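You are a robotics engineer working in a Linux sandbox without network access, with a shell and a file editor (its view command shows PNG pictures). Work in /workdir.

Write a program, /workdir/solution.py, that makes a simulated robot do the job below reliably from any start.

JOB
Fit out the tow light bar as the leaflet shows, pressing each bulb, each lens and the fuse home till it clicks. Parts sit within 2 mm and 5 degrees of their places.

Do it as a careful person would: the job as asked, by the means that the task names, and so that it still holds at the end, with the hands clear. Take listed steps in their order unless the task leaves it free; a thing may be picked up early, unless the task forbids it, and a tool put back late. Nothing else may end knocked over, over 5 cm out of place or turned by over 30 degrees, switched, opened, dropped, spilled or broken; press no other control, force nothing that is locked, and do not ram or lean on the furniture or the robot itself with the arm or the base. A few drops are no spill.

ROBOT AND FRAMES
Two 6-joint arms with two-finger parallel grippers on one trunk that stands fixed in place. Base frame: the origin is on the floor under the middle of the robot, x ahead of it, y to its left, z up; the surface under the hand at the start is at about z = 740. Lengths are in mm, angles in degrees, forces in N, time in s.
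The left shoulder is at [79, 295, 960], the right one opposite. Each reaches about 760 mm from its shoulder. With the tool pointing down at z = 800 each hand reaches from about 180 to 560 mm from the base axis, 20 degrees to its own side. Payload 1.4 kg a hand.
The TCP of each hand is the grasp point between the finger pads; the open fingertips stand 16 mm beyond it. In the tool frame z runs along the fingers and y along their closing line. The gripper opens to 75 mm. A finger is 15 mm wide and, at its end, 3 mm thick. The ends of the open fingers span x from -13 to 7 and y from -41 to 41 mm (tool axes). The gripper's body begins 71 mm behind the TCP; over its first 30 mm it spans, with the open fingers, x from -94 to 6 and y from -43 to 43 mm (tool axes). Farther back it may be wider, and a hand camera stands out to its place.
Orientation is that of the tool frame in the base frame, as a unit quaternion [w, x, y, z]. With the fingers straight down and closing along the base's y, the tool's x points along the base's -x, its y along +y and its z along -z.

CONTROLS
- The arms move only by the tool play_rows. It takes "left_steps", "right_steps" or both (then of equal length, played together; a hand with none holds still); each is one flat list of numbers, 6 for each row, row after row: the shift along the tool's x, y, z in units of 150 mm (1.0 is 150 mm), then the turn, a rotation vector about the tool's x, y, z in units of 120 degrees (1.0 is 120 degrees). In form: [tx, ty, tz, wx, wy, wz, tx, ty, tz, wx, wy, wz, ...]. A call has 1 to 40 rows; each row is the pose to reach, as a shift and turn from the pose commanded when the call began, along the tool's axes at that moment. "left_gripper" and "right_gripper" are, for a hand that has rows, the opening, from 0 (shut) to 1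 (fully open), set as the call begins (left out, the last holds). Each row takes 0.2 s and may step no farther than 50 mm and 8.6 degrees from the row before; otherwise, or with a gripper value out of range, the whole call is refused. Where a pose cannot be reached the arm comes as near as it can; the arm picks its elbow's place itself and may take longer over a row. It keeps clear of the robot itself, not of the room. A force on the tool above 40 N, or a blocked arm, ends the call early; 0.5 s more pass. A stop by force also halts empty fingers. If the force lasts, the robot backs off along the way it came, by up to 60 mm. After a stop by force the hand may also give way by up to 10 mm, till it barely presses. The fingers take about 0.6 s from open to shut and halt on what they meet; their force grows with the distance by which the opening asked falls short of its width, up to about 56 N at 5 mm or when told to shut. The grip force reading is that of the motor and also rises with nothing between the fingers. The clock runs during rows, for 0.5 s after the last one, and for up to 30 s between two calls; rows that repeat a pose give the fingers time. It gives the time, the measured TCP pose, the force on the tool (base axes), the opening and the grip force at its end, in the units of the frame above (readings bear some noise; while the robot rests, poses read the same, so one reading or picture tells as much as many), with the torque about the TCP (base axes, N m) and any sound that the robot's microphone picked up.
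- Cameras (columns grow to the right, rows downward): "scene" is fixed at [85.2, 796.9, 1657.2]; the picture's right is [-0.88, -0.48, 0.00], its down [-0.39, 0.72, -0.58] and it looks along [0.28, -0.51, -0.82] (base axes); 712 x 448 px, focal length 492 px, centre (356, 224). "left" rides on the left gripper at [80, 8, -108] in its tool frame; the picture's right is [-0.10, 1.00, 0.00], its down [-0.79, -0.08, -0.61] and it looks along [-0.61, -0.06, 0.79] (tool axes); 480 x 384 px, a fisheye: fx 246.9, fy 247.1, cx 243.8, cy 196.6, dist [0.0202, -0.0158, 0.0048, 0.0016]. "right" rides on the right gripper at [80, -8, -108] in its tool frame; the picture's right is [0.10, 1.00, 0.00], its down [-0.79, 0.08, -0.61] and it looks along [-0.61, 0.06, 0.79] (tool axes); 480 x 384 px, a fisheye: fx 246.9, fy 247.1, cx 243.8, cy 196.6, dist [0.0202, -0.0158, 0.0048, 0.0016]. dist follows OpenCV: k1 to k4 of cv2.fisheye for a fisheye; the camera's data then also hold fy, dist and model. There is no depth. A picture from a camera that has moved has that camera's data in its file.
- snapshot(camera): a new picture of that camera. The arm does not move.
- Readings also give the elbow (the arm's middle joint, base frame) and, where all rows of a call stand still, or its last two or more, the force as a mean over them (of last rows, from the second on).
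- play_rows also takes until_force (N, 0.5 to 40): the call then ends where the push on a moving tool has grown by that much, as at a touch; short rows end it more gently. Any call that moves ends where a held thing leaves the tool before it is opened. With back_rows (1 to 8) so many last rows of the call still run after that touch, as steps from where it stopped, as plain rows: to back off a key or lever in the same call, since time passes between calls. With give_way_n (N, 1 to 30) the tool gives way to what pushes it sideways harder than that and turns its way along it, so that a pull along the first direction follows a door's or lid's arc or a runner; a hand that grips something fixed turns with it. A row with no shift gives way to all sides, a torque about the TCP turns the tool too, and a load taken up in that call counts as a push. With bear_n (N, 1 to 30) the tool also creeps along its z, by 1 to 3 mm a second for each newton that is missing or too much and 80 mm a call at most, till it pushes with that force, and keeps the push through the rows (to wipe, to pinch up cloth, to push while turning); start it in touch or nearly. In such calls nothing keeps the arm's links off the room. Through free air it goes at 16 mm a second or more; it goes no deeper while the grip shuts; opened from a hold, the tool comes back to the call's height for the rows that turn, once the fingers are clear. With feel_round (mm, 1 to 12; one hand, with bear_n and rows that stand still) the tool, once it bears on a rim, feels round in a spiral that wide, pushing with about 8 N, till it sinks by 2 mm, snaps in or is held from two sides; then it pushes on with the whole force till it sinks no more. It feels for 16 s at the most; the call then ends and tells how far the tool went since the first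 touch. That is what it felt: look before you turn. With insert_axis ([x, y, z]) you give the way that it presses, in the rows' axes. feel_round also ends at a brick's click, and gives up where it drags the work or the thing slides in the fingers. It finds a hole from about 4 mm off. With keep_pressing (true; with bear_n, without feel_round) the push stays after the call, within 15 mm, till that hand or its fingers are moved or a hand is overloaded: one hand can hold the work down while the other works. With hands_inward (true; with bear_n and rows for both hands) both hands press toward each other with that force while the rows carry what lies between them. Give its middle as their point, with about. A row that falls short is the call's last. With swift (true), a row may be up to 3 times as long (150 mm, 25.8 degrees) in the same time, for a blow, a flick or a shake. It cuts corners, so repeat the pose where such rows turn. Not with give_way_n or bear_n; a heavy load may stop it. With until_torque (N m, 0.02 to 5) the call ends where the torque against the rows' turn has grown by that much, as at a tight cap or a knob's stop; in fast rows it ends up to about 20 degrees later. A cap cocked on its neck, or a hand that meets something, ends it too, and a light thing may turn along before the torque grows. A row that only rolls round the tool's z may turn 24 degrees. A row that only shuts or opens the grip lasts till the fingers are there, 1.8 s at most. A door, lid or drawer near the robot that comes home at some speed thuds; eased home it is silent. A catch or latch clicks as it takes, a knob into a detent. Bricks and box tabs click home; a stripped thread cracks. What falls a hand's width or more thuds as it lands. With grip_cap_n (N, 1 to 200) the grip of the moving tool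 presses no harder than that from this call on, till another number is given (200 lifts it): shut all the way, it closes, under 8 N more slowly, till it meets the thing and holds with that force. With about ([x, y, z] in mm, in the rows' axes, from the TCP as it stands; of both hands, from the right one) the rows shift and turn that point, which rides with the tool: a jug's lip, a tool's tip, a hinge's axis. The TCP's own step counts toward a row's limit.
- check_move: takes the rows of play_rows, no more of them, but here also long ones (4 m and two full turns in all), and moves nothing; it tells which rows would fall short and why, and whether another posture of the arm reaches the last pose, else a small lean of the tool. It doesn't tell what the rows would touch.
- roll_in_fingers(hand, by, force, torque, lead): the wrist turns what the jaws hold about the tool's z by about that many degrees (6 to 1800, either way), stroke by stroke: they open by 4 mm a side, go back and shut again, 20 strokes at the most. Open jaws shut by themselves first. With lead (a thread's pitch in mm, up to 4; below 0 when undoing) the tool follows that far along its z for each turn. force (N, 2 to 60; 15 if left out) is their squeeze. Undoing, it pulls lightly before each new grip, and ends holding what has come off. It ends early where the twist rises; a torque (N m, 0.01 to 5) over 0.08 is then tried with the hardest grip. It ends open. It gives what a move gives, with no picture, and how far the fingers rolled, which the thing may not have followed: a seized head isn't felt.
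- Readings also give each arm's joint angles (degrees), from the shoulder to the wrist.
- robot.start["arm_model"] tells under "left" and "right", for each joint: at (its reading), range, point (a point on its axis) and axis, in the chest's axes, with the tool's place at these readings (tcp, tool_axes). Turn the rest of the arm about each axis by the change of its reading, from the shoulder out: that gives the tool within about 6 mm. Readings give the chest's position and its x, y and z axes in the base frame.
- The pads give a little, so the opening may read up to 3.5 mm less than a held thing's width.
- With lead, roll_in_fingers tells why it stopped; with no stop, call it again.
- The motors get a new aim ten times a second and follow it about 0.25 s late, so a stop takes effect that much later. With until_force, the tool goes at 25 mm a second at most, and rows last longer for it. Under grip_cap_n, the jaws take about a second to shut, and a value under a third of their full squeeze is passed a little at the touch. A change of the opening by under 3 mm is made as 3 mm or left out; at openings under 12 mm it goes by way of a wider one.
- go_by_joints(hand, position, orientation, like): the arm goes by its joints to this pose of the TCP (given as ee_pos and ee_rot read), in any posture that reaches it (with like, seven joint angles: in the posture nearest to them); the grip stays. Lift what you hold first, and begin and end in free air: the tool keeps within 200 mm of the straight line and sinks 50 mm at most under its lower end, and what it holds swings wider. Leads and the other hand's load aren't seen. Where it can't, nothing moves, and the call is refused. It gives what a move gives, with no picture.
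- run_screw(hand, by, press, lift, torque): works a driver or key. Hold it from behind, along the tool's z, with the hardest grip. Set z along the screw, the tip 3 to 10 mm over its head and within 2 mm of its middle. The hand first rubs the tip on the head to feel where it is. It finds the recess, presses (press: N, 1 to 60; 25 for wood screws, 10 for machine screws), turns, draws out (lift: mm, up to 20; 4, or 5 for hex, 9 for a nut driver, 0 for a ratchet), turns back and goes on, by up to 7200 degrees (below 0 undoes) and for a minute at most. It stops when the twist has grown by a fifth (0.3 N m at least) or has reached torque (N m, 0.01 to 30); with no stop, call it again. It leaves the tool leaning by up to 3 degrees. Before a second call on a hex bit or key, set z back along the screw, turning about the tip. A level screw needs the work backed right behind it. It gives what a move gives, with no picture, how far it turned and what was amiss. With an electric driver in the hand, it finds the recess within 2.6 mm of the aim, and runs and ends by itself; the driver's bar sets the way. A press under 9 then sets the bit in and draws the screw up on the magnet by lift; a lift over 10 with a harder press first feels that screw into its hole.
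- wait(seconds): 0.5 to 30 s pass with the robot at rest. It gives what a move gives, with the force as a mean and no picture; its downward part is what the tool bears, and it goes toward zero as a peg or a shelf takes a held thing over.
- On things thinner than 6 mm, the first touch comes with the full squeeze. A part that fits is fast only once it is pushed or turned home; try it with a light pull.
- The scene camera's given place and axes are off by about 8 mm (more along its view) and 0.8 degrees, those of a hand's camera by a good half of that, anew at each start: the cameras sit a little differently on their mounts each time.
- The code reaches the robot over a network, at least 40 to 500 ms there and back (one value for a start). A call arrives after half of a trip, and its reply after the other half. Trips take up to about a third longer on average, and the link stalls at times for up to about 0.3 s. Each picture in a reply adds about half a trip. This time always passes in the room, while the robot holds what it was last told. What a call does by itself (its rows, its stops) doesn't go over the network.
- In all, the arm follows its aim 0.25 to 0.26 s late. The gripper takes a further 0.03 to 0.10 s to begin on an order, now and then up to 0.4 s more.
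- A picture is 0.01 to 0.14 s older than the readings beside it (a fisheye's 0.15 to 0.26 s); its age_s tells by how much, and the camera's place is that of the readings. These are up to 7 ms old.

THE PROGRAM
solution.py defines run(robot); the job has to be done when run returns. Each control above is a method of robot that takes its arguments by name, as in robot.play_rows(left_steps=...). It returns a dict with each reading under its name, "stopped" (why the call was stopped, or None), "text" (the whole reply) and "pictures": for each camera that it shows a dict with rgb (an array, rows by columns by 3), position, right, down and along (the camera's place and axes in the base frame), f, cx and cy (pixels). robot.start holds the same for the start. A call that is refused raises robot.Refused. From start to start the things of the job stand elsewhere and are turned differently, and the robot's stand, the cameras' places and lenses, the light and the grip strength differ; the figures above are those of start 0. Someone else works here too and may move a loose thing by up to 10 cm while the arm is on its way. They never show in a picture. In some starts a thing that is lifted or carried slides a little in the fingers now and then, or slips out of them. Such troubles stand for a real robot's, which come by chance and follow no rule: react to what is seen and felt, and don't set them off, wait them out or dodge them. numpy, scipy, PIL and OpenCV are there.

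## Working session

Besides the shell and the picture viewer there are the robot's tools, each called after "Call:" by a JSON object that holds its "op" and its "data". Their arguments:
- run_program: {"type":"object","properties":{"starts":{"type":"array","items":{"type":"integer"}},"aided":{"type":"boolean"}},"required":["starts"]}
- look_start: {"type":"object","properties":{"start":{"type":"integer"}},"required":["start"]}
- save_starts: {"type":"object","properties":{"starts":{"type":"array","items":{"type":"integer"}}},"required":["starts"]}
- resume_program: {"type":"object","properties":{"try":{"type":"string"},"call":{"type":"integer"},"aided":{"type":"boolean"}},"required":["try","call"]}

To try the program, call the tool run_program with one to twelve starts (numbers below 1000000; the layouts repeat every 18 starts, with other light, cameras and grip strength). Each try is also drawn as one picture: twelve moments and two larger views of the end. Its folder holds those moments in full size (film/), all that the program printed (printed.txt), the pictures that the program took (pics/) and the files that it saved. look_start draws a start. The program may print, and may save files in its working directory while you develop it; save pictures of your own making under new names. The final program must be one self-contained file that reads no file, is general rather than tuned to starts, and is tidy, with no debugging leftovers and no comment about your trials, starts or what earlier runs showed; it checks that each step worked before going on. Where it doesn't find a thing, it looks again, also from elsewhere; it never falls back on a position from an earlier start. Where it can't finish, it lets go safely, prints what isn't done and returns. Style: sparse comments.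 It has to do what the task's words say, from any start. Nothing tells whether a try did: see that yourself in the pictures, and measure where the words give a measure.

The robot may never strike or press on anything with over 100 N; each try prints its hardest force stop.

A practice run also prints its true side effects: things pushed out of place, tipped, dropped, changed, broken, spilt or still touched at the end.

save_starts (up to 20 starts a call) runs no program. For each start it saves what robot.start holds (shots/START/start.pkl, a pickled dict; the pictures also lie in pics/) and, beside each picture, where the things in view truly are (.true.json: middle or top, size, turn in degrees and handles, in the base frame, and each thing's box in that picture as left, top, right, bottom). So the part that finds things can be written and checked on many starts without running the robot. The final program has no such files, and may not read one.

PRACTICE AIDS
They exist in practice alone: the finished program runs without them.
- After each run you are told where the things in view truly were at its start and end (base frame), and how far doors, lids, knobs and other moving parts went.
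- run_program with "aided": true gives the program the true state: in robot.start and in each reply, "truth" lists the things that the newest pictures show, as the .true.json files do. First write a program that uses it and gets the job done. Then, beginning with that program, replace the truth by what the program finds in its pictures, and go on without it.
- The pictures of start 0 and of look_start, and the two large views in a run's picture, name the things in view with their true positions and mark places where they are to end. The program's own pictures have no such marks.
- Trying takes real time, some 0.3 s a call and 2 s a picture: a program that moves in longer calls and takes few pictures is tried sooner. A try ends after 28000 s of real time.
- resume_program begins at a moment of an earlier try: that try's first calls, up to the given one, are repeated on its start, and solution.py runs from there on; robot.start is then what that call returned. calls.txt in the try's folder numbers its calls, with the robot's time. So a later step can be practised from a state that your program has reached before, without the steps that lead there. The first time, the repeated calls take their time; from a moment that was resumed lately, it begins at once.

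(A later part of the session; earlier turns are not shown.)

```bash
cd /workdir && cat src/k_job.py
```

```text
# ----------------------------------------------------------------- the job

PARKED_SWIVEL = 65 * DEG
HARDEST_PRESS = 33.0


def note(*words):
    pass


class Job:
    def __init__(self, robot):
        self.arms = [Arm(robot, "left"), Arm(robot, "right")]
        self.scene = Scene(self.arms[0].model.robot_base())
        self.random = np.random.default_rng(1)
        self.planner = Planner(self.arms, self.scene, self.random)
        self.steps = leaflet_steps()
        self.place = np.zeros(3)

    # Getting about

    def park(self, arm):
        parked = tucked(arm.outward * PARKED_SWIVEL)
        if np.abs(arm.q - parked).max() > 8 * DEG:
            known = arm.model.sightings
            arm.follow(route(arm, self.scene, parked, arm.opening) if known else [tucked(arm.q[0]), parked])

    def go(self, arm, q):
        self.park(self.arms[arm is self.arms[0]])
        opening = None if arm.load else FULL_OPENING
        arm.follow(route(arm, self.scene, q, opening or arm.opening), opening=opening)

    def look(self, arm):
        """A view, with the arm's pose corrected by the bar where that shows."""
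        view = arm.look()
        solids = self.scene.parts()
        if arm.load:
            solids += [Solid(arm.pose @ arm.load.pose, *body) for body in arm.load.kind.bodies]
        fit = fit_bar(view, np.eye(4), [2, 2, 2, 0.005, 0.005, 0.005], (5, 3, 2, 1.5), solids)
        if fit.hits > 60 and fit.share > 0.4:
            view.pose = inv(fit.pose) @ view.pose
            arm.model.learn(arm.q, view.pose, fit.information)
            arm.fix = view.pose @ inv(arm.model.tool(arm.q) @ arm.model.mount())
        note("bar", fit.hits, fit.share, apply(fit.pose, arm.pose[None, :3, 3])[0] - arm.pose[:3, 3])
        return view

    # Finding things

    def sight_bar(self, arm, views):
        """Looks for the bar with an arm whose errors are not yet known."""
        view = arm.look()
        views.append(view)
        fit, rival = sorted(search_bar(view), key=lambda fit: abs(fit.pose[1, 3]) if arm.model.sightings else -fit.hits)[:2]
        note("sight", arm.side, fit.hits, fit.share, rival.hits, fit.pose[:3, 3])
        if fit.hits < 80 or fit.share < 0.45:
            return False
        if arm.model.sightings or rival.hits < 0.87 * fit.hits:
            arm.model.learn(arm.q, inv(fit.pose) @ view.pose, fit.information)
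        else:
            arm.model.guess = inv(fit.pose) @ arm.model.guess
        return True

    def find_bar(self, views):
        for swivel, arm in itertools.product((-20, 10, -50, -35, -5, 30), self.arms):
            self.park(self.arms[arm is self.arms[0]])
            arm.follow([tucked(arm.q[0]), tucked(arm.outward * swivel * DEG)], opening=FULL_OPENING)
            arm.model.learn_mount(arm.snapshot(), arm.opening)
            if self.sight_bar(arm, views):
                return arm
        raise Trouble("the bar is not in sight")

    def calibrate(self, arm, views):
        for _ in range(16):
            if len(arm.model.sightings) >= 7:
                return
            known = [arm.q] + [sighting[0] for sighting in arm.model.sightings]
            self.go(arm, Lookouts(arm, self.scene, self.random).for_bar(known))
            self.sight_bar(arm, views)
        if len(arm.model.sightings) < 3:
            raise Trouble(f"the {arm.side} camera does not make out the bar")

    def survey(self, arm, points, views, most):
        for q in Lookouts(arm, self.scene, self.random).covering(points, views, most):
            self.go(arm, q)
            views.append(self.look(arm))

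    def own_side(self, arm):
        points = np.vstack([table_grid(35.0, 8).reshape(-1, 3), corners((-58, 50), range(-280, 231, 12), (8,))])
        return points[(points[:, 0] < 240) & (arm.outward * (points[:, 1] - self.scene.robot_base[1, 3]) > -40)]

    def begin(self):
        for arm in self.arms:
            arm.model.learn_mount(arm.robot.start["pictures"][arm.side], arm.opening)
        views = []
        first = self.find_bar(views)
        for arm in sorted(self.arms, key=lambda arm: arm is not first):
            self.scene.robot_base = first.model.robot_base()
            if arm is not first:
                arm.model.guess = self.scene.robot_base @ arm.model.base
            self.calibrate(arm, views)
            for view in views:
                view.pose = view.arm.model.tool(view.q) @ view.arm.model.mount()
            self.survey(arm, self.own_side(arm), views, 7)
        self.scene.robot_base = np.mean([arm.model.robot_base() for arm in self.arms], axis=0)
        self.scene.place_furniture(views)
        self.scene.update(views)

    def search(self):
        views = []
        for arm in self.arms:
            self.survey(arm, self.own_side(arm), views, 9)
        self.scene.place_furniture(views)
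        self.scene.update(views)

    def inspect(self, arm, place, radius, most):
        views = []
        self.survey(arm, np.r_[place[:2], 8] + np.vstack([circle(r, 12) for r in (radius, radius / 2)]), views, most)
        self.scene.update(views)

    # Handling

    def check_load(self, arm, view=None):
        """Makes sure that the part is still held, and sees how."""
        load = arm.load
        if arm.opening < 0.6 * load.kind.width:
            arm.load, self.place = None, arm.pose[:3, 3]
            raise Trouble(f"lost the {load.kind.name}")
        if view is not None:
            view = copy.copy(view)
            view.pose = arm.model.mount()
            sigma = np.array([1, 0.3, 1, 0.01, 0.025, 0.01])
            pose, strength = match(view, load.pose, load.kind.details(view, load.pose), sigma, self.random)
            note("held", strength, pose[:3, 3] - load.place, untwist(pose @ inv(load.pose))[3:] / DEG)
            load.pose = pose

    def take(self, move):
        arm, part, scene = move.arm, move.part, self.scene
        hover = arm.model.joints(shift(z=HOVER) @ part.pose @ move.grip)
        planned, self.place = part.place, part.place
        self.go(arm, hover)
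        view = self.look(arm)
        scene.update([view])
        if part in scene.loose and scene.shown(scene.bare(view), part) < 0.4:
            self.inspect(arm, part.place, 25, 2)
            self.go(arm, hover)
            self.look(arm)
        if part not in scene.loose or norm(part.place - planned) > 15:
            raise Trouble(f"the {part.kind.name} is no longer there")
        tool = part.pose @ move.grip
        note("take", part.place - planned, part.belief)
        if not np.isfinite(strain(arm, tool[None], move.opening, scene.obstacles(but=part))[0]):
            raise Trouble(f"no room to take the {part.kind.name} this way")
        arm.glide(shift(z=HOVER - 10) @ tool, opening=move.opening)
        for rise, within in ((28, 1.5), (0, 0.9)):
            arm.glide(shift(z=rise) @ tool, 8.0)
            arm.settle(shift(z=rise) @ tool, within)
        note("at", (arm.pose - tool)[:3, 3])
        if norm((arm.pose - tool)[:3, 3]) > 4:
            raise Trouble(f"the fingers do not get round the {part.kind.name}")
        arm.grip(0, 7, grip_cap_n=part.kind.squeeze)
        held = inv(arm.pose) @ part.pose
        held[1, 3] = inv(move.grip)[1, 3]
        note("width", arm.opening)
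        scene.loose.remove(part)
        arm.load = Part(part.kind, held, failures=part.failures)
        self.check_load(arm)
        arm.glide(shift(z=30) @ arm.pose, 8.0)
        if move.slot:
            self.check_load(arm, arm.look())
        arm.glide(shift(z=HOVER) @ tool)
        self.check_load(arm)

    def release(self, arm):
        """Lets go of the load and leaves it upward."""
        part = Part(arm.load.kind, arm.pose @ arm.load.pose, 1.0, arm.load.failures)
        arm.grip(arm.opening + 2 * FINGER_GAP + 2)
        arm.load = None
        return part

    def set_down(self, move):
        arm = move.arm
        tool = move.goal @ inv(arm.load.pose)
        self.place = move.goal[:3, 3]
        self.go(arm, arm.model.joints(shift(z=HOVER) @ tool))
        self.check_load(arm)
        view = self.look(arm)
        view.cover(arm.load.kind.hull, arm.pose @ arm.load.pose, 8)
        self.scene.update([view])
        if room(tool[None], arm.balls(move.opening), self.scene.obstacles())[0] < 2:
            raise Trouble("the spot is taken")
        arm.glide(shift(z=12) @ tool)
        arm.glide(tool, 4.0)
        arm.settle(tool, 1.5, 2)
        part = self.release(arm)
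        part.pose = move.goal
        self.scene.loose.append(part)
        arm.glide(shift(z=HOVER) @ tool)
        arm.grip(FULL_OPENING)
        self.scene.update([self.look(arm)])

    def enter(self, move):
        """Feels for the slot's mouth by touches, each where the mouth most likely is. Gives the goal as found."""
        arm, slot = move.arm, move.slot
        mouth = np.r_[slot.place[:2], slot.mouth]
        offsets = corners(np.arange(-6, 6.1, 0.5), np.arange(-6, 6.1, 0.5), (0,))
        odds = (1 + (norm(offsets, axis=1) / 2.2) ** 2 + (offsets @ arm.pose[:3, 1] / 2.2) ** 2) ** -2
        for _ in range(12):
            offset = offsets[np.argmax(odds)]

            def over(height):
                return shift(*offset) @ shift(z=slot.mouth + height - slot.home) @ move.goal @ inv(arm.load.pose)

            arm.glide(over(6), 5.0)
            arm.settle(over(4), 0.7)
            above = arm.aim
            for _ in range(12):
                height = arm.foot[2] - slot.mouth
                arm.glide(over(height - 4), 2.0)
                note(" step", offset[:2], arm.foot - mouth, arm.reading[arm.side + "_ft_force"])
                if arm.foot[2] < slot.mouth - 5.5 - 0.5 * max(arm.push, 0):
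                    return shift(*(arm.foot - mouth)[:2]) @ move.goal
                if arm.push > slot.touch and arm.foot[2] > slot.mouth + height - 2:
                    break
            note("touch", offset[:2], arm.foot - mouth, arm.push)
            odds *= 1 - 0.9 * np.exp(-0.5 * (norm((offsets + mouth - arm.foot)[:, :2], axis=1) / 1.1) ** 2)
            arm.move(shift(z=8) @ above, 6.0)
            self.check_load(arm, arm.look())
        raise Trouble(f"{slot.name} does not go in")

    def fit(self, move):
        arm, slot = move.arm, move.slot
        self.place = slot.place

        def tool_at(height, goal=move.goal):
            return shift(z=height - slot.home) @ goal @ inv(arm.load.pose)

        self.go(arm, arm.model.joints(tool_at(slot.home + HOVER)))
        self.check_load(arm)
        if slot.kind.width < 50:
            arm.glide(tool_at(slot.mouth + 18))
        self.check_load(arm, self.look(arm))
        if slot.kind.width > 50:
            arm.settle(tool_at(slot.home + 55), 1.5)
        clicks = arm.clicks
        goal = self.enter(move)
        if slot.kind is CUP:
            arm.glide(tool_at(slot.home + 5, goal), 3.0)
        else:
            arm.glide(tool_at(max(slot.home, arm.foot[2] - 10), goal), 3.0)
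            for force in np.arange(6, HARDEST_PRESS + 1, 3):
                if arm.clicks > clicks:
                    break
                arm.press(tool_at(arm.foot[2], goal), arm.foot, force)
                note(" press", force, arm.foot - slot.place * (1, 1, 0), arm.reading[arm.side + "_ft_force"], arm.clicks - clicks)
            arm.press(tool_at(slot.home, goal), arm.foot, 0.0)
            if arm.clicks == clicks:
                raise Trouble(f"{slot.name} does not click")
        note("end", arm.foot - slot.place * (1, 1, 0))
        part = self.release(arm)
        part.pose = slot.pose
        self.scene.fitted.append(part)
        arm.glide(shift(z=HOVER - 10) @ arm.pose, 8.0)
        view = self.look(arm)
        pose, strength = match(view, part.pose, part.kind.details(view, part.pose), np.array([1, 1, 1, 0.03, 0.03, 0.01]), self.random)
        note("seated", strength, pose[:3, 3] - part.place, np.arccos(pose[2, 2]) / DEG)

    def recover(self, arm):
        """Gets the hand clear, lays down what it holds, and looks at the place of the trouble."""
        for _ in range(4):
            try:
                arm.relax()
                if arm.load:
                    self.check_load(arm)
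                elif 2 < arm.opening < FULL_OPENING - 6:
                    arm.grip(arm.opening + 5)
                if arm.pose[2, 3] < 110:
                    arm.glide(shift(z=min(HOVER, 120 - arm.pose[2, 3])) @ arm.pose, 8.0)
                if arm.load:
                    self.check_load(arm, arm.look())
                    self.set_down(self.planner.laying(arm))
                else:
                    self.inspect(arm, self.place, 110, 3)
                return
            except Trouble as trouble:
                note("TROUBLE", "in recovery:", trouble)
        if arm.load:
            raise Trouble(f"the {arm.load.kind.name} cannot be put down")

    def work(self):
        self.begin()
        for slots in self.steps:
            setbacks = 0
            while slots:
                move = self.planner.next_move(slots)
                try:
                    if move.part is None:
                        self.search()
                        raise Trouble(f"no {slots[0].kind.name} to be had")
                    note("MOVE", move.part.kind.name, move.part.place, move.arm.side, move.cost, move.slot.name if move.slot else move.goal[:3, 3], np.arccos(-(move.goal @ move.grip)[2, 2]) / DEG)
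                    self.take(move)
                    if move.slot:
                        self.fit(move)
                        slots.remove(move.slot)
                    else:
                        self.set_down(move)
                        setbacks += 0.5
                except Trouble as trouble:
                    note("TROUBLE", trouble)
                    setbacks += 1
                    if setbacks > 12:
                        raise
                    if move.part:
                        move.part.failures += 1
                        self.recover(move.arm)


def run(robot):
    job = Job(robot)
    try:
        job.work()
    except Trouble as trouble:
        print("Stopped:", trouble)
        print("Not fitted:", ", ".join(slot.name for slots in job.steps for slot in slots))
    for arm in job.arms:
        job.park(arm)
```

```bash
cd /workdir && cat src/a_geo.py src/c_bar.py src/d_hand.py src/e_model.py
```

```text
"""Fits out the tow light bar: reflector cups, bulbs, lenses, fuse.

Lengths are in mm. Things are placed in the bar's frame: origin on the table
under the middle socket, x away from the robot, y to the left, z up.
"""
import copy
import itertools
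from dataclasses import dataclass

import cv2
import numpy as np
from numpy.linalg import inv, norm
from scipy.spatial.transform import Rotation

DEG = np.pi / 180
UP = np.array([0.0, 0.0, 1.0])
TABLE_Z = 740.0


# ---------------------------------------------------------------- geometry

def unit(v):
    return v / (norm(v, axis=-1, keepdims=True) + 1e-12)


def dot(a, b):
    return np.sum(a * b, axis=-1)


def wrap(angle):
    return (angle + np.pi) % (2 * np.pi) - np.pi


def rot(vector):
    vector = np.asarray(vector, float)
    return Rotation.from_rotvec(vector.reshape(-1, 3)).as_matrix().reshape(vector.shape + (3,))


def frame(R=np.eye(3), p=(0, 0, 0)):
    R, p = np.asarray(R, float), np.asarray(p, float)
    T = np.zeros(np.broadcast_shapes(R.shape[:-2], p.shape[:-1]) + (4, 4))
    T[..., :3, :3], T[..., :3, 3], T[..., 3, 3] = R, p, 1
    return T


def shift(x=0.0, y=0.0, z=0.0):
    return frame(p=(x, y, z))


def spin(angle):
    return frame(rot(np.multiply.outer(angle, UP)))


def twist(x):
    return frame(rot(x[..., 3:]), x[..., :3])


def untwist(T):
    turn = Rotation.from_matrix(T[..., :3, :3].reshape(-1, 3, 3)).as_rotvec()
    return np.concatenate([T[..., :3, 3], turn.reshape(T.shape[:-2] + (3,))], axis=-1)


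def apply(T, points):
    return points @ np.swapaxes(T[..., :3, :3], -1, -2) + T[..., None, :3, 3]


def tool_axes(heading, tilt):
    """Fingers leaning from straight down toward the heading, closing level."""
    heading, tilt = np.broadcast_arrays(heading, tilt)
    ahead = np.stack([np.cos(heading), np.sin(heading), 0 * heading], -1)
    z = ahead * np.sin(tilt)[..., None] - UP * np.cos(tilt)[..., None]
    y = np.cross(UP, ahead)
    return np.stack([np.cross(y, z), y, z], -1)


def circle(radius, n, z=0.0):
    a = np.linspace(0, 2 * np.pi, n, endpoint=False)
    return np.c_[radius * np.cos(a), radius * np.sin(a), np.full(n, z)]


def corners(xs, ys, zs):
    return np.array(list(itertools.product(xs, ys, zs)), float)


# -------------------------------------------------------------- kinematics

SHOULDER, UPPER_ARM, FOREARM, WRIST, TOOL_X, TOOL_Z = 20.0, 264.0, 252.25, 74.0, 44.0, 166.3
JOINT_LOW = np.array([-140, -25, -158, -99, -84, -115]) * DEG
JOINT_HIGH = np.array([140, 170, -8, 71, 84, 115]) * DEG
JOINT_STIFFNESS = np.array([80, 80, 80, 10, 10, 10]) * 1000.0


def chain(q):
    """Tool pose, joint points and joint axes, from the shoulder's upright axis."""
    swivel, side, roll = q[..., 0], q[..., 4, None], q[..., 5, None]
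    out = np.stack([np.cos(swivel), np.sin(swivel), 0 * swivel], -1)
    left = np.cross(UP, out)
    slope = np.cumsum(q[..., 1:4], axis=-1)[..., None]
    links = np.cos(slope) * out[..., None, :] + np.sin(slope) * UP
    shoulder = SHOULDER * out
    elbow = shoulder + UPPER_ARM * links[..., 0, :]
    wrist = elbow + FOREARM * links[..., 1, :]
    hub = wrist + WRIST * links[..., 2, :]
    hinge = np.cross(links[..., 2, :], left)
    z = np.cos(side) * links[..., 2, :] + np.sin(side) * left
    x = -np.cos(roll) * hinge - np.sin(roll) * np.cross(z, hinge)
    pose = frame(np.stack([x, np.cross(z, x), z], -1), hub + TOOL_X * x + TOOL_Z * z)
    points = np.stack([0 * out, shoulder, elbow, wrist, hub, hub], -2)
    axes = np.stack([0 * out + UP, -left, -left, -left, np.cross(links[..., 2, :], left), z], -2)
    return pose, points, axes


def joints_for(T):
    """Joint angles for tool poses; a pose out of reach gets a straight elbow."""
    x, z = T[..., :3, 0], T[..., :3, 2]
    hub = T[..., :3, 3] - TOOL_X * x - TOOL_Z * z
    swivel = np.arctan2(hub[..., 1], hub[..., 0])
    out = np.stack([np.cos(swivel), np.sin(swivel), 0 * swivel], -1)
    left = np.cross(UP, out)
    last = np.arctan2(z[..., 2], dot(z, out))
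    last = wrap(last + np.pi / 2) - np.pi / 2
    hinge = -np.sin(last)[..., None] * out + np.cos(last)[..., None] * UP
    reach = dot(hub, out) - WRIST * np.cos(last) - SHOULDER
    rise = hub[..., 2] - WRIST * np.sin(last)
    cosine = (reach ** 2 + rise ** 2 - UPPER_ARM ** 2 - FOREARM ** 2) / (2 * UPPER_ARM * FOREARM)
    bend = np.arccos(np.clip(cosine, -1, 1))
    first = np.arctan2(rise, reach) + np.arctan2(FOREARM * np.sin(bend), UPPER_ARM + FOREARM * np.cos(bend))
    side = np.arcsin(np.clip(dot(z, left), -1, 1))
    roll = np.arctan2(-dot(x, np.cross(z, hinge)), -dot(x, hinge))
    return np.stack([swivel, first, -bend, last - first + bend, side, roll], -1)


def joint_room(q):
    return np.minimum(q - JOINT_LOW, JOINT_HIGH - q).min(axis=-1)


def jacobian(q, point):
    _, points, axes = chain(q)
    return np.vstack([np.cross(axes, point - points).T, axes.T])


TUCKED = joints_for(frame(tool_axes(0.0, 10 * DEG), (300, 0, 10)))


def tucked(swivel):
    return np.r_[swivel, TUCKED[1:]]


# ----------------------------------------------------------------- the bar

PITCH, BAR_TOP, SOCKET_TOP, RING_Z = 85.0, 38.9, 53.8, 41.9
BAR_X, BAR_Y = (-48.3, 37.3), (-279.4, 229.8)
HOLDER = np.array([0.0, -244.8, 53.7])
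SOCKETS = np.array([[0, (i - 2) * PITCH, 0] for i in range(5)], float)


def bar_creases():
    rows = []
    front = dict(face=(-1, 0, 0))
    for i, socket in enumerate(SOCKETS):
        rows += [round_crease(socket + RING_Z * UP, 28.16, 24, GREY, sense, 2.77) for sense in (1, -1)]
        rows.append(round_crease(socket + SOCKET_TOP * UP, 6.98, 12, GREY))
        left = 204.8 - 98.81 * i
        stripe = [(-48.2, left, 32.1), (-48.2, left - 64.3, 32.1), (-48.2, left - 64.3, 17.4), (-48.2, left, 17.4)]
        rows += [straight(stripe[k], stripe[(k + 1) % 4], 6 - 2 * (k % 2), -COOL, **front) for k in range(4)]
    (near, far), (right, left), z = BAR_X, BAR_Y, BAR_TOP - 3
    rows += [straight((far - 3, right + 8, z), (far - 3, left - 8, z), 50, -COOL, radius=3),
             straight((far - 8, left - 3, z), (near + 8, left - 3, z), 10, -COOL, radius=3, face=(0, -1, 0)),
             straight((near + 8, right + 3, z), (far - 8, right + 3, z), 10, -COOL, radius=3, face=(0, 1, 0))]
    block = HOLDER[:2] + np.array([(-7.5, 17.45), (-7.5, -17.45), (7.5, -17.45), (7.5, 17.45)])
    for a, b in zip(block, np.roll(block, -1, axis=0)):
        out, n = np.cross(np.r_[unit(b - a), 0], UP), int(norm(b - a) / 3.4)
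        rows += [straight(np.r_[a, BAR_TOP], np.r_[b, BAR_TOP], n, GREY, face=out),
                 straight(np.r_[a, HOLDER[2]], np.r_[b, HOLDER[2]], n, GREY, face=-out)]
    return np.vstack(rows)


BAR_CREASES = bar_creases()


def fit_bar(view, pose, sigma, reaches, solids=()):
    eye = view.eye(pose)
    edges = seen_from(eye, BAR_CREASES)
    keep = view.is_free(view.pixels(edges[:, :3], pose)) & (norm(edges[:, :3] - eye, axis=1) < 520)
    for solid in solids:
        keep &= ~solid.hides(eye, edges[:, :3], 1.0)
    return Fit([view], pose, lambda *_: edges[keep], sigma, reaches)


def ring_pairs(view):
    """Pairs of neighbouring black rings, best first, from a plan view at their height."""
    cell, xs, ys = 2.0, np.arange(-260, 260, 2.0), np.arange(-700, 700, 2.0)
    grid = np.stack(np.broadcast_arrays(xs[:, None], ys, RING_Z), -1)
    plan = (view.colours(view.pixels(grid)) @ COOL).astype(np.float32)
    radius = cell * np.hypot(*(np.indices((37, 37)) - 18))
    ring = -np.exp(-((radius - 28) / 4) ** 2) - 0.7 * (radius < 9)
    match = cv2.matchTemplate(plan, ring.astype(np.float32), cv2.TM_CCOEFF)
    peaks = np.argwhere(match == cv2.dilate(match, np.ones((21, 21))))
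    peaks = peaks[np.argsort(-match[tuple(peaks.T)])[:25]]
    centres, scores = grid[tuple(peaks.T + 18)], match[tuple(peaks.T)]
    pairs = [(min(scores[i], scores[k]), i, k) for i, k in itertools.permutations(range(len(peaks)), 2)
             if 68 < centres[k, 1] - centres[i, 1] < 104 and abs(centres[k, 0] - centres[i, 0]) < 30]
    return [(centres[i], centres[k]) for _, i, k in sorted(pairs, reverse=True)]


def search_bar(view):
    """Fits of the bar, a socket apart from each other, when the view's pose is only roughly known."""
    eye, guesses = view.pose[:3, 3], [np.eye(4)]
    for a, b in ring_pairs(view)[:3]:
        a, b = (eye + (p - eye) * PITCH / norm(b - a) for p in (a, b))
        turn = spin(np.arctan2(a[0] - b[0], b[1] - a[1]))
        guesses += [shift(*a) @ turn @ shift(*-(socket + RING_Z * UP)) for socket in SOCKETS[:4]]
    sigma = [10, 10, 10, 0.05, 0.05, 0.05]
    best = max((fit_bar(view, guess, sigma, (8, 5, 3, 2)) for guess in guesses), key=lambda fit: fit.hits)
    return [fit_bar(view, best.pose @ shift(y=n * PITCH), sigma, (6, 4, 3, 2, 1.5, 1.5)) for n in range(-3, 4)]


# ---------------------------------------------------------------- the hand

FULL_OPENING = 75.0
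FINGER_FRONT = 6.0
# Sections of a finger in tool axes: z, x of the back edge, inner and outer face beyond the half opening.
FINGER = np.array([[12.5, -5, 0, 2.7], [1.5, -14, -0.2, 4.6], [-13.5, -29, 0.8, 7.2], [-31.5, -48, 2.6, 14.6],
                   [-47.5, -75, 3.7, 21.4], [-55, -94, 4.2, 24], [-72, -94, 4.5, 24]])
FINGERTIP = FINGER[0, 0]


def finger_outline(opening):
    rows = []
    for side in (1, -1):
        line = [(back, side * (opening / 2 + inner), z) for z, back, inner, _ in FINGER[3::-1]]
        line.append((FINGER_FRONT, side * opening / 2, FINGERTIP))
        line += [(FINGER_FRONT, side * (opening / 2 + outer), z) for z, _, _, outer in FINGER[:5]]
        line = line[::-side]
        rows += [straight(a, b, 5, (1, 0, 0)) for a, b in zip(line, line[1:])]
    return np.vstack(rows)


def cover_hand(view, tool, opening):
    for side in (1, -1):
        sections = [corners((back, FINGER_FRONT), side * (opening / 2 + np.array([inner, outer])), (z,))
                    for z, back, inner, outer in FINGER]
        for a, b in zip(sections, sections[1:]):
            view.cover(np.vstack([a, b]), tool, 2)
    view.cover(corners((-94, 8), np.linspace(-43, 43, 5), (-64, -110)), tool, 3)


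def finger_points():
    """Points on the shut fingers, and the side that each opens to."""
    rows = []
    for z in (12.5, 7, 1.5, -6, -13.5, -22, -31.5, -40, -47.5, -55, -72):
        back, inner, outer = (np.interp(-z, -FINGER[:, 0], FINGER[:, k]) for k in (1, 2, 3))
        for x, side in itertools.product(np.linspace(back, FINGER_FRONT, 3 + int(-back / 18)), (1, -1)):
            rows += [(x, side * y, z, side) for y in ((inner, outer) if z > -35 else (outer,))]
    return np.array(rows)


FINGER_POINTS = finger_points()


def hand_balls(opening, mount):
    """Balls (x, y, z, radius) that stand for the fingers, the body and the camera."""
    camera = mount[:3, 3] - 11 * mount[:3, 2]
    body = [(x, y, -82, 15) for x in (-80, -56, -32, -8) for y in (-29, 0, 29)]
    body += [(-44, 0, -115, 32), (-44, 0, -145, 32), (-80, 0, -105, 22), (-44, 0, -185, 65), (*camera, 17)]
    body += [(*(camera + share * ((-14, 0, -135) - camera)), 10) for share in (0.25, 0.5, 0.75)]
    spread = np.outer(np.r_[FINGER_POINTS[:, 3], np.zeros(len(body))], (0, 0.5, 0, 0))
    return np.vstack([FINGER_POINTS * (1, 1, 1, 0), body]) + np.multiply.outer(opening, spread)


# ------------------------------------------------------------- calibration

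def read_pose(reading, side):
    w, x, y, z = reading[side + "_ee_rot"]
    return frame(Rotation.from_quat([x, y, z, w]).as_matrix(), reading[side + "_ee_pos"])


def gravity_torques(pose, points, axes):
    centres = [(points[..., 1, :] + points[..., 2, :]) / 2, (points[..., 2, :] + points[..., 3, :]) / 2,
               points[..., 4, :], pose[..., :3, 3] - 110 * pose[..., :3, 2] - 40 * pose[..., :3, 0]]
    torques = 0
    for centre, mass, joints in zip(centres, (1.2, 1.0, 0.4, 0.8), (2, 3, 4, 6)):
        moment = np.cross(centre[..., None, :] - points, -0.00981 * mass * UP)
        torques = torques + dot(axes, moment) * (np.arange(6) < joints)
    return torques


class ArmModel:
    """Where tool and camera truly are for given joint readings, learnt from sightings of the bar."""

    # Twist of the base, joint offsets, sag per N m, twist of the camera's mount about the TCP.
    SIGMA = np.r_[200, 400, 10, 0.015, 0.015, 0.15, 0, [0.04] * 5, 0, 0.002, 0.002, 0.005, 0.005, 0,
                  0.4, 0.4, 0.5, 0.008, 0.008, 0.008]
    PLAY = 0.12 * DEG

    def __init__(self, start, side):
        joints = np.array(start["arm_model"][side]["point"]) + start["chest position"]
        self.base = shift(joints[0, 0], joints[0, 1], joints[1, 2])
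        picture = start["pictures"][side]
        axes = Rotation.from_matrix(np.c_[picture["right"], picture["down"], picture["along"]]).as_matrix()
        self.given_mount = inv(read_pose(start, side)) @ frame(axes, picture["position"])
        self.guess = shift(-550, 0, -TABLE_Z) @ self.base
        self.values = np.zeros(len(self.SIGMA))
        self.sightings = []

    def placed(self, values=None):
        return self.guess @ twist((self.values if values is None else values)[..., :6])

    def mount(self, values=None):
        return twist((self.values if values is None else values)[..., 18:]) @ self.given_mount

    def errors(self, q, values=None):
        values = self.values if values is None else values
        return values[..., 6:12] + values[..., 12:18] * gravity_torques(*chain(q))

    def tool(self, q, values=None):
        return self.placed(values) @ chain(q + self.errors(q, values))[0]

    def joints(self, pose):
        """The joint readings at which the tool truly has this pose."""
        true = joints_for(inv(self.placed()) @ pose)
        return true - self.errors(true - self.errors(true))

    def jacobian(self, q, point):
        base = self.placed()
        local = jacobian(q + self.errors(q), (inv(base) @ np.r_[point, 1])[:3])
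        return np.kron(np.eye(2), base[:3, :3]) @ local

    def robot_base(self):
        """The frame in which the robot reads its poses, as far as the tool's true place tells."""
        q = np.array([sighting[0] for sighting in self.sightings] or [TUCKED])
        return shift(*np.mean(self.tool(q) - self.base @ chain(q)[0], axis=0)[:3, 3])

    def learn_mount(self, picture, opening):
        view, outline = View(picture, self.given_mount), finger_outline(opening)
        sigma = [4, 4, 4, 0.008, 0.008, 0.008]
        fits = [Fit([view], shift(*guess), lambda _, pose: seen_from(view.eye(pose), outline), sigma,
                    (8, 5, 3, 2, 1.5, 1.5), 5) for guess in corners((-4, 4), (-4, 4), (-4, 4))]
        best = max(fits, key=lambda fit: fit.hits)
        if best.share > 0.45:
            self.given_mount = inv(best.pose) @ self.given_mount
        return best.share > 0.45

    def learn(self, q, camera, information):
        play = self.jacobian(q, np.zeros(3)) * self.PLAY
        noise = 4 * inv(information + 1e-6 * np.eye(6)) + play @ play.T + np.diag([0.1] * 3 + [1e-6] * 3)
        self.sightings.append((q, inv(camera), np.linalg.cholesky(inv(noise)).T))
        qs, seen, whiten = (np.array(column) for column in zip(*self.sightings))
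        probes = np.vstack([0 * self.SIGMA, np.diag(self.SIGMA * 1e-4)])
        for _ in range(4):
            values = (self.values + probes)[:, None]
            gap = untwist(self.tool(qs, values) @ self.mount(values) @ seen)
            misfit = np.einsum("nij,knj->kni", whiten, gap)
            misfit /= np.sqrt(1 + np.sum(misfit[0] ** 2, axis=1, keepdims=True) / 40)
            slope = (misfit[1:] - misfit[0]).reshape(len(self.SIGMA), -1) * 1e4
            drift = self.values / np.maximum(self.SIGMA, 1e-9)
            step = np.linalg.solve(slope @ slope.T + np.eye(len(slope)), -slope @ misfit[0].ravel() - drift)
            self.values = self.values + step * self.SIGMA
```

```bash
cd /workdir && cat src/f_parts.py src/j_plan.py
```

```text
# --------------------------------------------------------------- the parts

class Solid:
    """A prism with round corners, given by its extents in the frame of a pose."""

    def __init__(self, pose, xs, ys, zs, radius=0.0):
        low, high = np.array([xs, ys, zs], float).T
        self.into, self.half, self.radius = inv(pose @ shift(*(low + high) / 2)), (high - low) / 2, radius

    def local(self, points):
        return points @ self.into[:3, :3].T + self.into[:3, 3]

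    def distance(self, points):
        x, y, z = np.moveaxis(np.abs(self.local(points)) - self.half + (self.radius, self.radius, 0), -1, 0)
        side = np.hypot(np.maximum(x, 0), np.maximum(y, 0)) + np.minimum(np.maximum(x, y), 0) - self.radius
        return np.hypot(np.maximum(side, 0), np.maximum(z, 0)) + np.minimum(np.maximum(side, z), 0)

    def hides(self, eye, points, margin=0.0):
        start = self.local(eye)
        way = self.local(points) - start + 1e-9
        middle, half = -start / way, (self.half + margin - 0.2 * self.radius) / np.abs(way)
        return (middle - half).max(axis=-1).clip(0) < (middle + half).min(axis=-1).clip(None, 1)


def rod(radius, low, high):
    return (-radius, radius), (-radius, radius), (low, high), radius


def lathe(*profile):
    return np.vstack([circle(radius, 40, z) for radius, z in profile])


@dataclass(eq=False)
class Kind:
    """A kind of part. Its origin is where it is gripped, and its z points up once it is fitted."""

    name: str
    pieces: list            # convex point sets, the colour mix that rises outward, the heights that show
    bodies: list
    tint: tuple             # the mix of log colours that tells it from the wood
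    blob: tuple             # least and most radius of that colour from above
    width: float
    foot: float             # how far its lower end is under the origin
    rest: float             # height of the origin on the table
    pad: tuple              # where the origin sits between the fingers
    squeeze: float
    lean: float = 20 * DEG  # the tool's best angle to its axis
    lying: float = 0.0
    spins: int = 24
    close_up: list = None

    @property
    def shapes(self):
        return [points for points, _, _ in self.pieces]

    @property
    def hull(self):
        return np.vstack(self.shapes + [circle(body[3], 40, body[2][0]) for body in self.bodies if len(body) > 3])

    def resting(self, x, y, yaw=0.0):
        return shift(x, y, self.rest) @ spin(yaw) @ frame(rot([0, self.lying, 0]))

    def outline(self, view, pose):
        rows = []
        for points, mix, (low, high) in self.pieces:
            edges = silhouette(view.eye(pose), points, mix, 1.5)
            rows.append(edges[(edges[:, 2] > low) & (edges[:, 2] < high)])
        return np.vstack(rows)

    def details(self, view, pose):
        """The edges that show from close by, against any background."""
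        return np.vstack([silhouette(view.eye(pose), points, GREY, 1.5) for points in self.close_up or self.shapes])


def lens(name, mix, tint):
    dome = lathe((25.6, -16), (25.6, 5.7), (24.1, 14.8), (20.5, 25.5), (14.9, 34.3), (8.5, 39.2))
    return Kind(name, [(dome, mix, WHOLE)], [rod(25.6, -16, 18), rod(22, 18, 32), rod(15, 32, 41)],
                tint, (11, 40), width=51.0, foot=16.0, rest=16.0, pad=(0, 0, 7), squeeze=30)


WHOLE = (-np.inf, np.inf)
PALE = (0, 0, 1)
WHITE = lens("white lens", -COOL, PALE)
RED = lens("red lens", (-0.6, 0.6, 0), (1, -1, 0))
AMBER = lens("amber lens", (-0.5, 0, 0.5), (0, 1, -1))
CUP = Kind("cup", [(lathe((21.9, 3)), -COOL, WHOLE)], [rod(21.9, -14, 3)], None, None,
           width=43.0, foot=14.0, rest=14.0, pad=(0, 0, 8), squeeze=30,
           close_up=[lathe((21.7, 3)), lathe((20.1, 3)), lathe((21.6, 3), (21.6, -14))])
BULB = Kind("bulb", [(lathe((6, -16.5), (10.9, -7.5), (12.5, -1.5), (12.3, 3.5), (10.8, 8.5), (8, 12.5), (1.5, 14.8)),
                      -COOL, (-15, np.inf)),
                     (lathe((6.4, -30.5), (6.6, -16.5)), (-0.3, -0.7, 0.7), (-np.inf, -17.5))],
            [rod(12.5, -9, 9), rod(8, -30.5, 15)], PALE, (5, 18),
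            width=25.0, foot=30.5, rest=12.5, pad=(-1, 0, 5), squeeze=25, lean=45 * DEG, lying=79 * DEG)
FUSE = Kind("fuse", [(corners((-4.1, 4.1), (-14.4, 14.4), (-10.7, 10.7)), (1, -1, 0), WHOLE)]
            + [(corners((-0.3, 0.3), (4.4 * side, 12.5 * side), (-23.3, -10.7)), -COOL, (-np.inf, -13.5))
               for side in (1, -1)],
            [((-4.1, 4.1), (-14.4, 14.4), (-23.3, 10.7))], (-1, 1, 0), (4, 20),
            width=29.0, foot=23.3, rest=4.4, pad=(-2, 0, 11), squeeze=35, lean=55 * DEG, lying=90 * DEG, spins=2)
KINDS = CUP, BULB, WHITE, RED, AMBER, FUSE


@dataclass(eq=False)
class Part:
    kind: Kind
    pose: np.ndarray
    belief: float = 0.0
    failures: int = 0

    @property
    def place(self):
        return self.pose[:3, 3]

    @property
    def yaw(self):
        return np.arctan2(-self.pose[0, 1], self.pose[1, 1])

    def solids(self):
        return [Solid(self.pose, *body) for body in self.kind.bodies]

    def is_like(self, other):
        turned = self.kind.lying and abs(wrap(self.yaw - other.yaw)) > 25 * DEG
        return self.kind is other.kind and norm(self.place - other.place) < 7 and not turned

    def overlaps(self, other):
        return norm((self.place - other.place)[:2]) < 0.4 * (self.kind.width + other.kind.width)


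# ---------------------------------------------------------------- planning

HOVER, FINGER_GAP = 70.0, 5.0


@dataclass(eq=False)
class Slot:
    """A place on the bar, with the heights of a part's foot where it enters and where it is home."""

    kind: Kind
    place: np.ndarray
    mouth: float
    home: float
    name: str
    touch: float = 4.0      # the push that tells it from a miss

    @property
    def pose(self):
        return shift(*self.place[:2], self.home + self.kind.foot)


def leaflet_steps():
    def at_sockets(kind, numbers, mouth, home, **more):
        return [Slot(kind, SOCKETS[n], mouth, home, f"{kind.name} {n + 1}", **more) for n in numbers]

    lenses = [at_sockets(kind, numbers, 56.0, 40.0) for kind, numbers in ((WHITE, [2]), (RED, [1, 3]), (AMBER, [0, 4]))]
    return [at_sockets(CUP, range(5), SOCKET_TOP, BAR_TOP, touch=2.0), at_sockets(BULB, range(5), SOCKET_TOP, 42.3),
            *lenses, [Slot(FUSE, HOLDER, HOLDER[2], 41.0, "fuse")]]


@dataclass
class Move:
    cost: float
    arm: Arm = None
    part: Part = None
    grip: np.ndarray = None     # the tool in the part's frame
    opening: float = 0.0
    goal: np.ndarray = None
    slot: Slot = None


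LEANS = np.arange(-40, 77, 4) * DEG


def true_grips(kind):
    """Grips square to the part's axis, by lean and by turn round that axis."""
    leaning = frame(tool_axes(0.0, LEANS)) @ shift(*-np.array(kind.pad))
    return spin(np.linspace(0, 2 * np.pi, kind.spins, endpoint=False)) @ leaning[:, None]


# Pinches that will do to move a part across the table: the middle of the pinch along the part's axis, its width,
# how much a skew widens it, the headings and side slopes that are allowed, and how far short the fingers may stay.
PINCHES = {
    CUP: [(0, 43, 0, range(0, 180, 15), [0], (0, 7, 12))],
    BULB: [(0, 25, 0, range(-45, 46, 15), range(-30, 31, 15), (-4, 0, 4)), (-8, 46, 0, (75, 90, 105), [0], (-4, 0, 4))],
    FUSE: [(0, 29, 21, (-24, -12, 0, 12, 24), [0], (-5, 0, 5)), (-6.3, 34, 29, (78, 90, 102), [0], (-7, 7))],
}


def rough_grips(kind):
    """Grips on a part as it lies, their openings and their costs."""
    rest, rows = kind.resting(0, 0), []
    for along, width, breadth, headings, slopes, shorts in PINCHES.get(kind, [(0, 51, 0, range(0, 180, 15), [0], (0, 8))]):
        for heading, flip, slope, short in itertools.product(headings, (0, 180), slopes, shorts):
            skew = (heading - np.median(headings)) * DEG * bool(kind.lying)
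            place = shift(*(rest @ (0, 0, along, 1))[:3]) @ spin((heading + flip) * DEG) @ shift(x=-short)
            for tilt in range(-44, 53, 8):
                tool = place @ frame(rot([slope * DEG, 0, 0]) @ tool_axes(0.0, tilt * DEG)) @ shift(*-np.array(kind.pad))
                opening = width + breadth * abs(np.sin(skew)) + 2 * FINGER_GAP
                lowest = apply(tool, FINGER_POINTS[:, :3] + np.outer(FINGER_POINTS[:, 3], (0, opening / 2, 0)))[:, 2].min()
                cost = 2 * bool(along) + (skew / 0.5) ** 2 + (short / 5) ** 2
                rows.append((inv(rest) @ shift(z=np.clip(2 - lowest, 0, 4)) @ tool, opening, cost))
    return [np.array(column) for column in zip(*rows)]


def strain(arm, tools, openings, solids):
    """How awkward it is to bring the open hand straight down to each of these poses."""
    cost = np.full(tools.shape[:-2], np.inf)
    able = (tools[..., 2, 2] < -0.2) & (np.abs(tools[..., 2, 1]) < 0.6)
    able[able] = joint_room(joints_for(inv(arm.model.placed()) @ tools[able])) > -5 * DEG
    if not able.any():
        return cost
    tools, balls = tools[able], arm.balls(np.broadcast_to(openings, able.shape)[able])
    q = arm.model.joints(np.array([tools, shift(z=HOVER) @ tools]))
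    limit = joint_room(q).min(axis=0) / DEG
    heights = apply(tools, balls[..., :3])[..., 2] - balls[..., 3]
    gap = np.where(heights > 0.5, 4 + 1.5 * heights, -1).min(axis=-1)
    for read in arm.aim_at(q):
        gap = np.minimum(gap, room(read, balls, robot_body(np.eye(4))) - 8)
    for rise in (0, 10, 25, 45, HOVER):
        clear = (gap > -1) & (limit > 2)
        gap[clear] = np.minimum(gap[clear], room(shift(z=rise) @ tools[clear], balls[clear], solids))
    cost[able] = np.where((gap > -1) & (limit > 2), ((9 - gap).clip(0) / 2.5) ** 2 + ((14 - limit).clip(0) / 5) ** 2
                          + (q[0, :, 4] / (30 * DEG)) ** 2 + (q[0, :, 5] / (90 * DEG)) ** 2 + (tools[:, 2, 1] / 0.3) ** 2, np.inf)
    return cost


class Planner:
    """Chooses the next move: a part to its slot, or to a spot from which that can be done."""

    DETOUR = 8.0

    def __init__(self, arms, scene, random):
        self.arms, self.scene, self.random = arms, scene, random
        self.rough = {kind: rough_grips(kind) for kind in KINDS}

    def strains(self, part, grips, openings):
        """The cost of each grip on a part, for each arm; after failures the choice is left partly to chance."""
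        solids = [solid for solid in self.scene.obstacles(but=part) if solid.distance(part.place) < 280]
        costs = np.array([strain(arm, part.pose @ grips, openings, solids) for arm in self.arms])
        return costs + part.failures * (2 + 4 * self.random.random(costs.shape))

    def fitting(self, part, slots, puts):
        kind, grips = part.kind, true_grips(part.kind)
        opening = kind.width + 2 * FINGER_GAP
        takes = self.strains(part, grips, opening)
        costs = takes.min(axis=-1) + puts.min(axis=-1) + ((LEANS - kind.lean) / (20 * DEG if kind.lying else 30 * DEG)) ** 2
        slot, arm, lean = best = np.unravel_index(np.argmin(costs), costs.shape)
        take, put = grips[lean, takes[arm, lean].argmin()], grips[lean, puts[best].argmin()]
        return Move(costs[best], self.arms[arm], part, take, opening, slots[slot].pose @ put @ inv(take), slots[slot])

    def spots(self, kind):
        """Free places on the table, near to where both arms reach."""
        points = table_grid(20.0, kind.rest).reshape(-1, 3)
        points = points[(points[:, 0] > TABLE_X[0] + 70) & (np.abs(points[:, 1]) < 520)]
        gap = np.min([solid.distance(points) for solid in self.scene.obstacles()], axis=0)
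        middle = apply(self.scene.robot_base, np.array([[330, 0, TABLE_Z]]))
        worth = np.minimum(gap, 90) - 0.12 * norm(points - middle, axis=1) - 999 * (gap < kind.width / 2 + 25)
        spots = []
        for _ in range(7):
            best = points[np.argmax(worth)]
            worth[norm(points - best, axis=1) < 90] = -np.inf
            spots += [kind.resting(*best[:2], yaw) for yaw in np.arange(0, 360, 30) * DEG]
        return np.array(spots)

    def shifting(self, part, spots, onward):
        grips, openings, costs = self.rough[part.kind]
        takes = self.strains(part, grips, openings) + costs
        solids = self.scene.obstacles(but=part)
        for arm, take in zip(self.arms, takes):
            for n in np.argsort(take)[:8]:
                if np.isfinite(take[n]):
                    costs = take[n] + 0.5 * strain(arm, spots @ grips[n], openings[n], solids) + onward + self.DETOUR
                    yield Move(costs.min(), arm, part, grips[n], openings[n], spots[costs.argmin()])

    def laying(self, arm):
        """A move that puts what the arm holds back on the table."""
        kind, grip = arm.load.kind, inv(arm.load.pose)
        turns = spin(np.linspace(0, 2 * np.pi, kind.spins if kind.lying else 1, endpoint=False))
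        goals = (self.spots(kind)[:, None] @ turns).reshape(-1, 4, 4)
        opening = arm.opening + 2 * FINGER_GAP
        costs = np.min([strain(arm, shift(z=rise) @ goals @ grip, opening, self.scene.obstacles()) + 9 * rise
                        for rise in (0, 4, 10)], axis=0)
        if not np.isfinite(costs.min()):
            raise Trouble(f"no place to put the {kind.name} down")
        return Move(costs.min(), arm, None, grip, opening, goals[costs.argmin()])

    def next_move(self, slots):
        kind = slots[0].kind
        parts = [part for part in self.scene.loose if part.kind is kind]
        puts = np.array([self.strains(Part(kind, slot.pose), true_grips(kind), kind.width + 2 * FINGER_GAP) for slot in slots])
        moves = [Move(np.inf)] + [self.fitting(part, slots, puts) for part in parts]
        if parts and min(move.cost for move in moves) > self.DETOUR + 3:
            spots = self.spots(kind)
            same = 1 if kind.lying else 12
            onward = np.repeat([self.fitting(Part(kind, spot), slots, puts).cost for spot in spots[::same]], same)
            moves += [move for part in parts for move in self.shifting(part, spots, onward)]
        return min(moves, key=lambda move: move.cost)
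```

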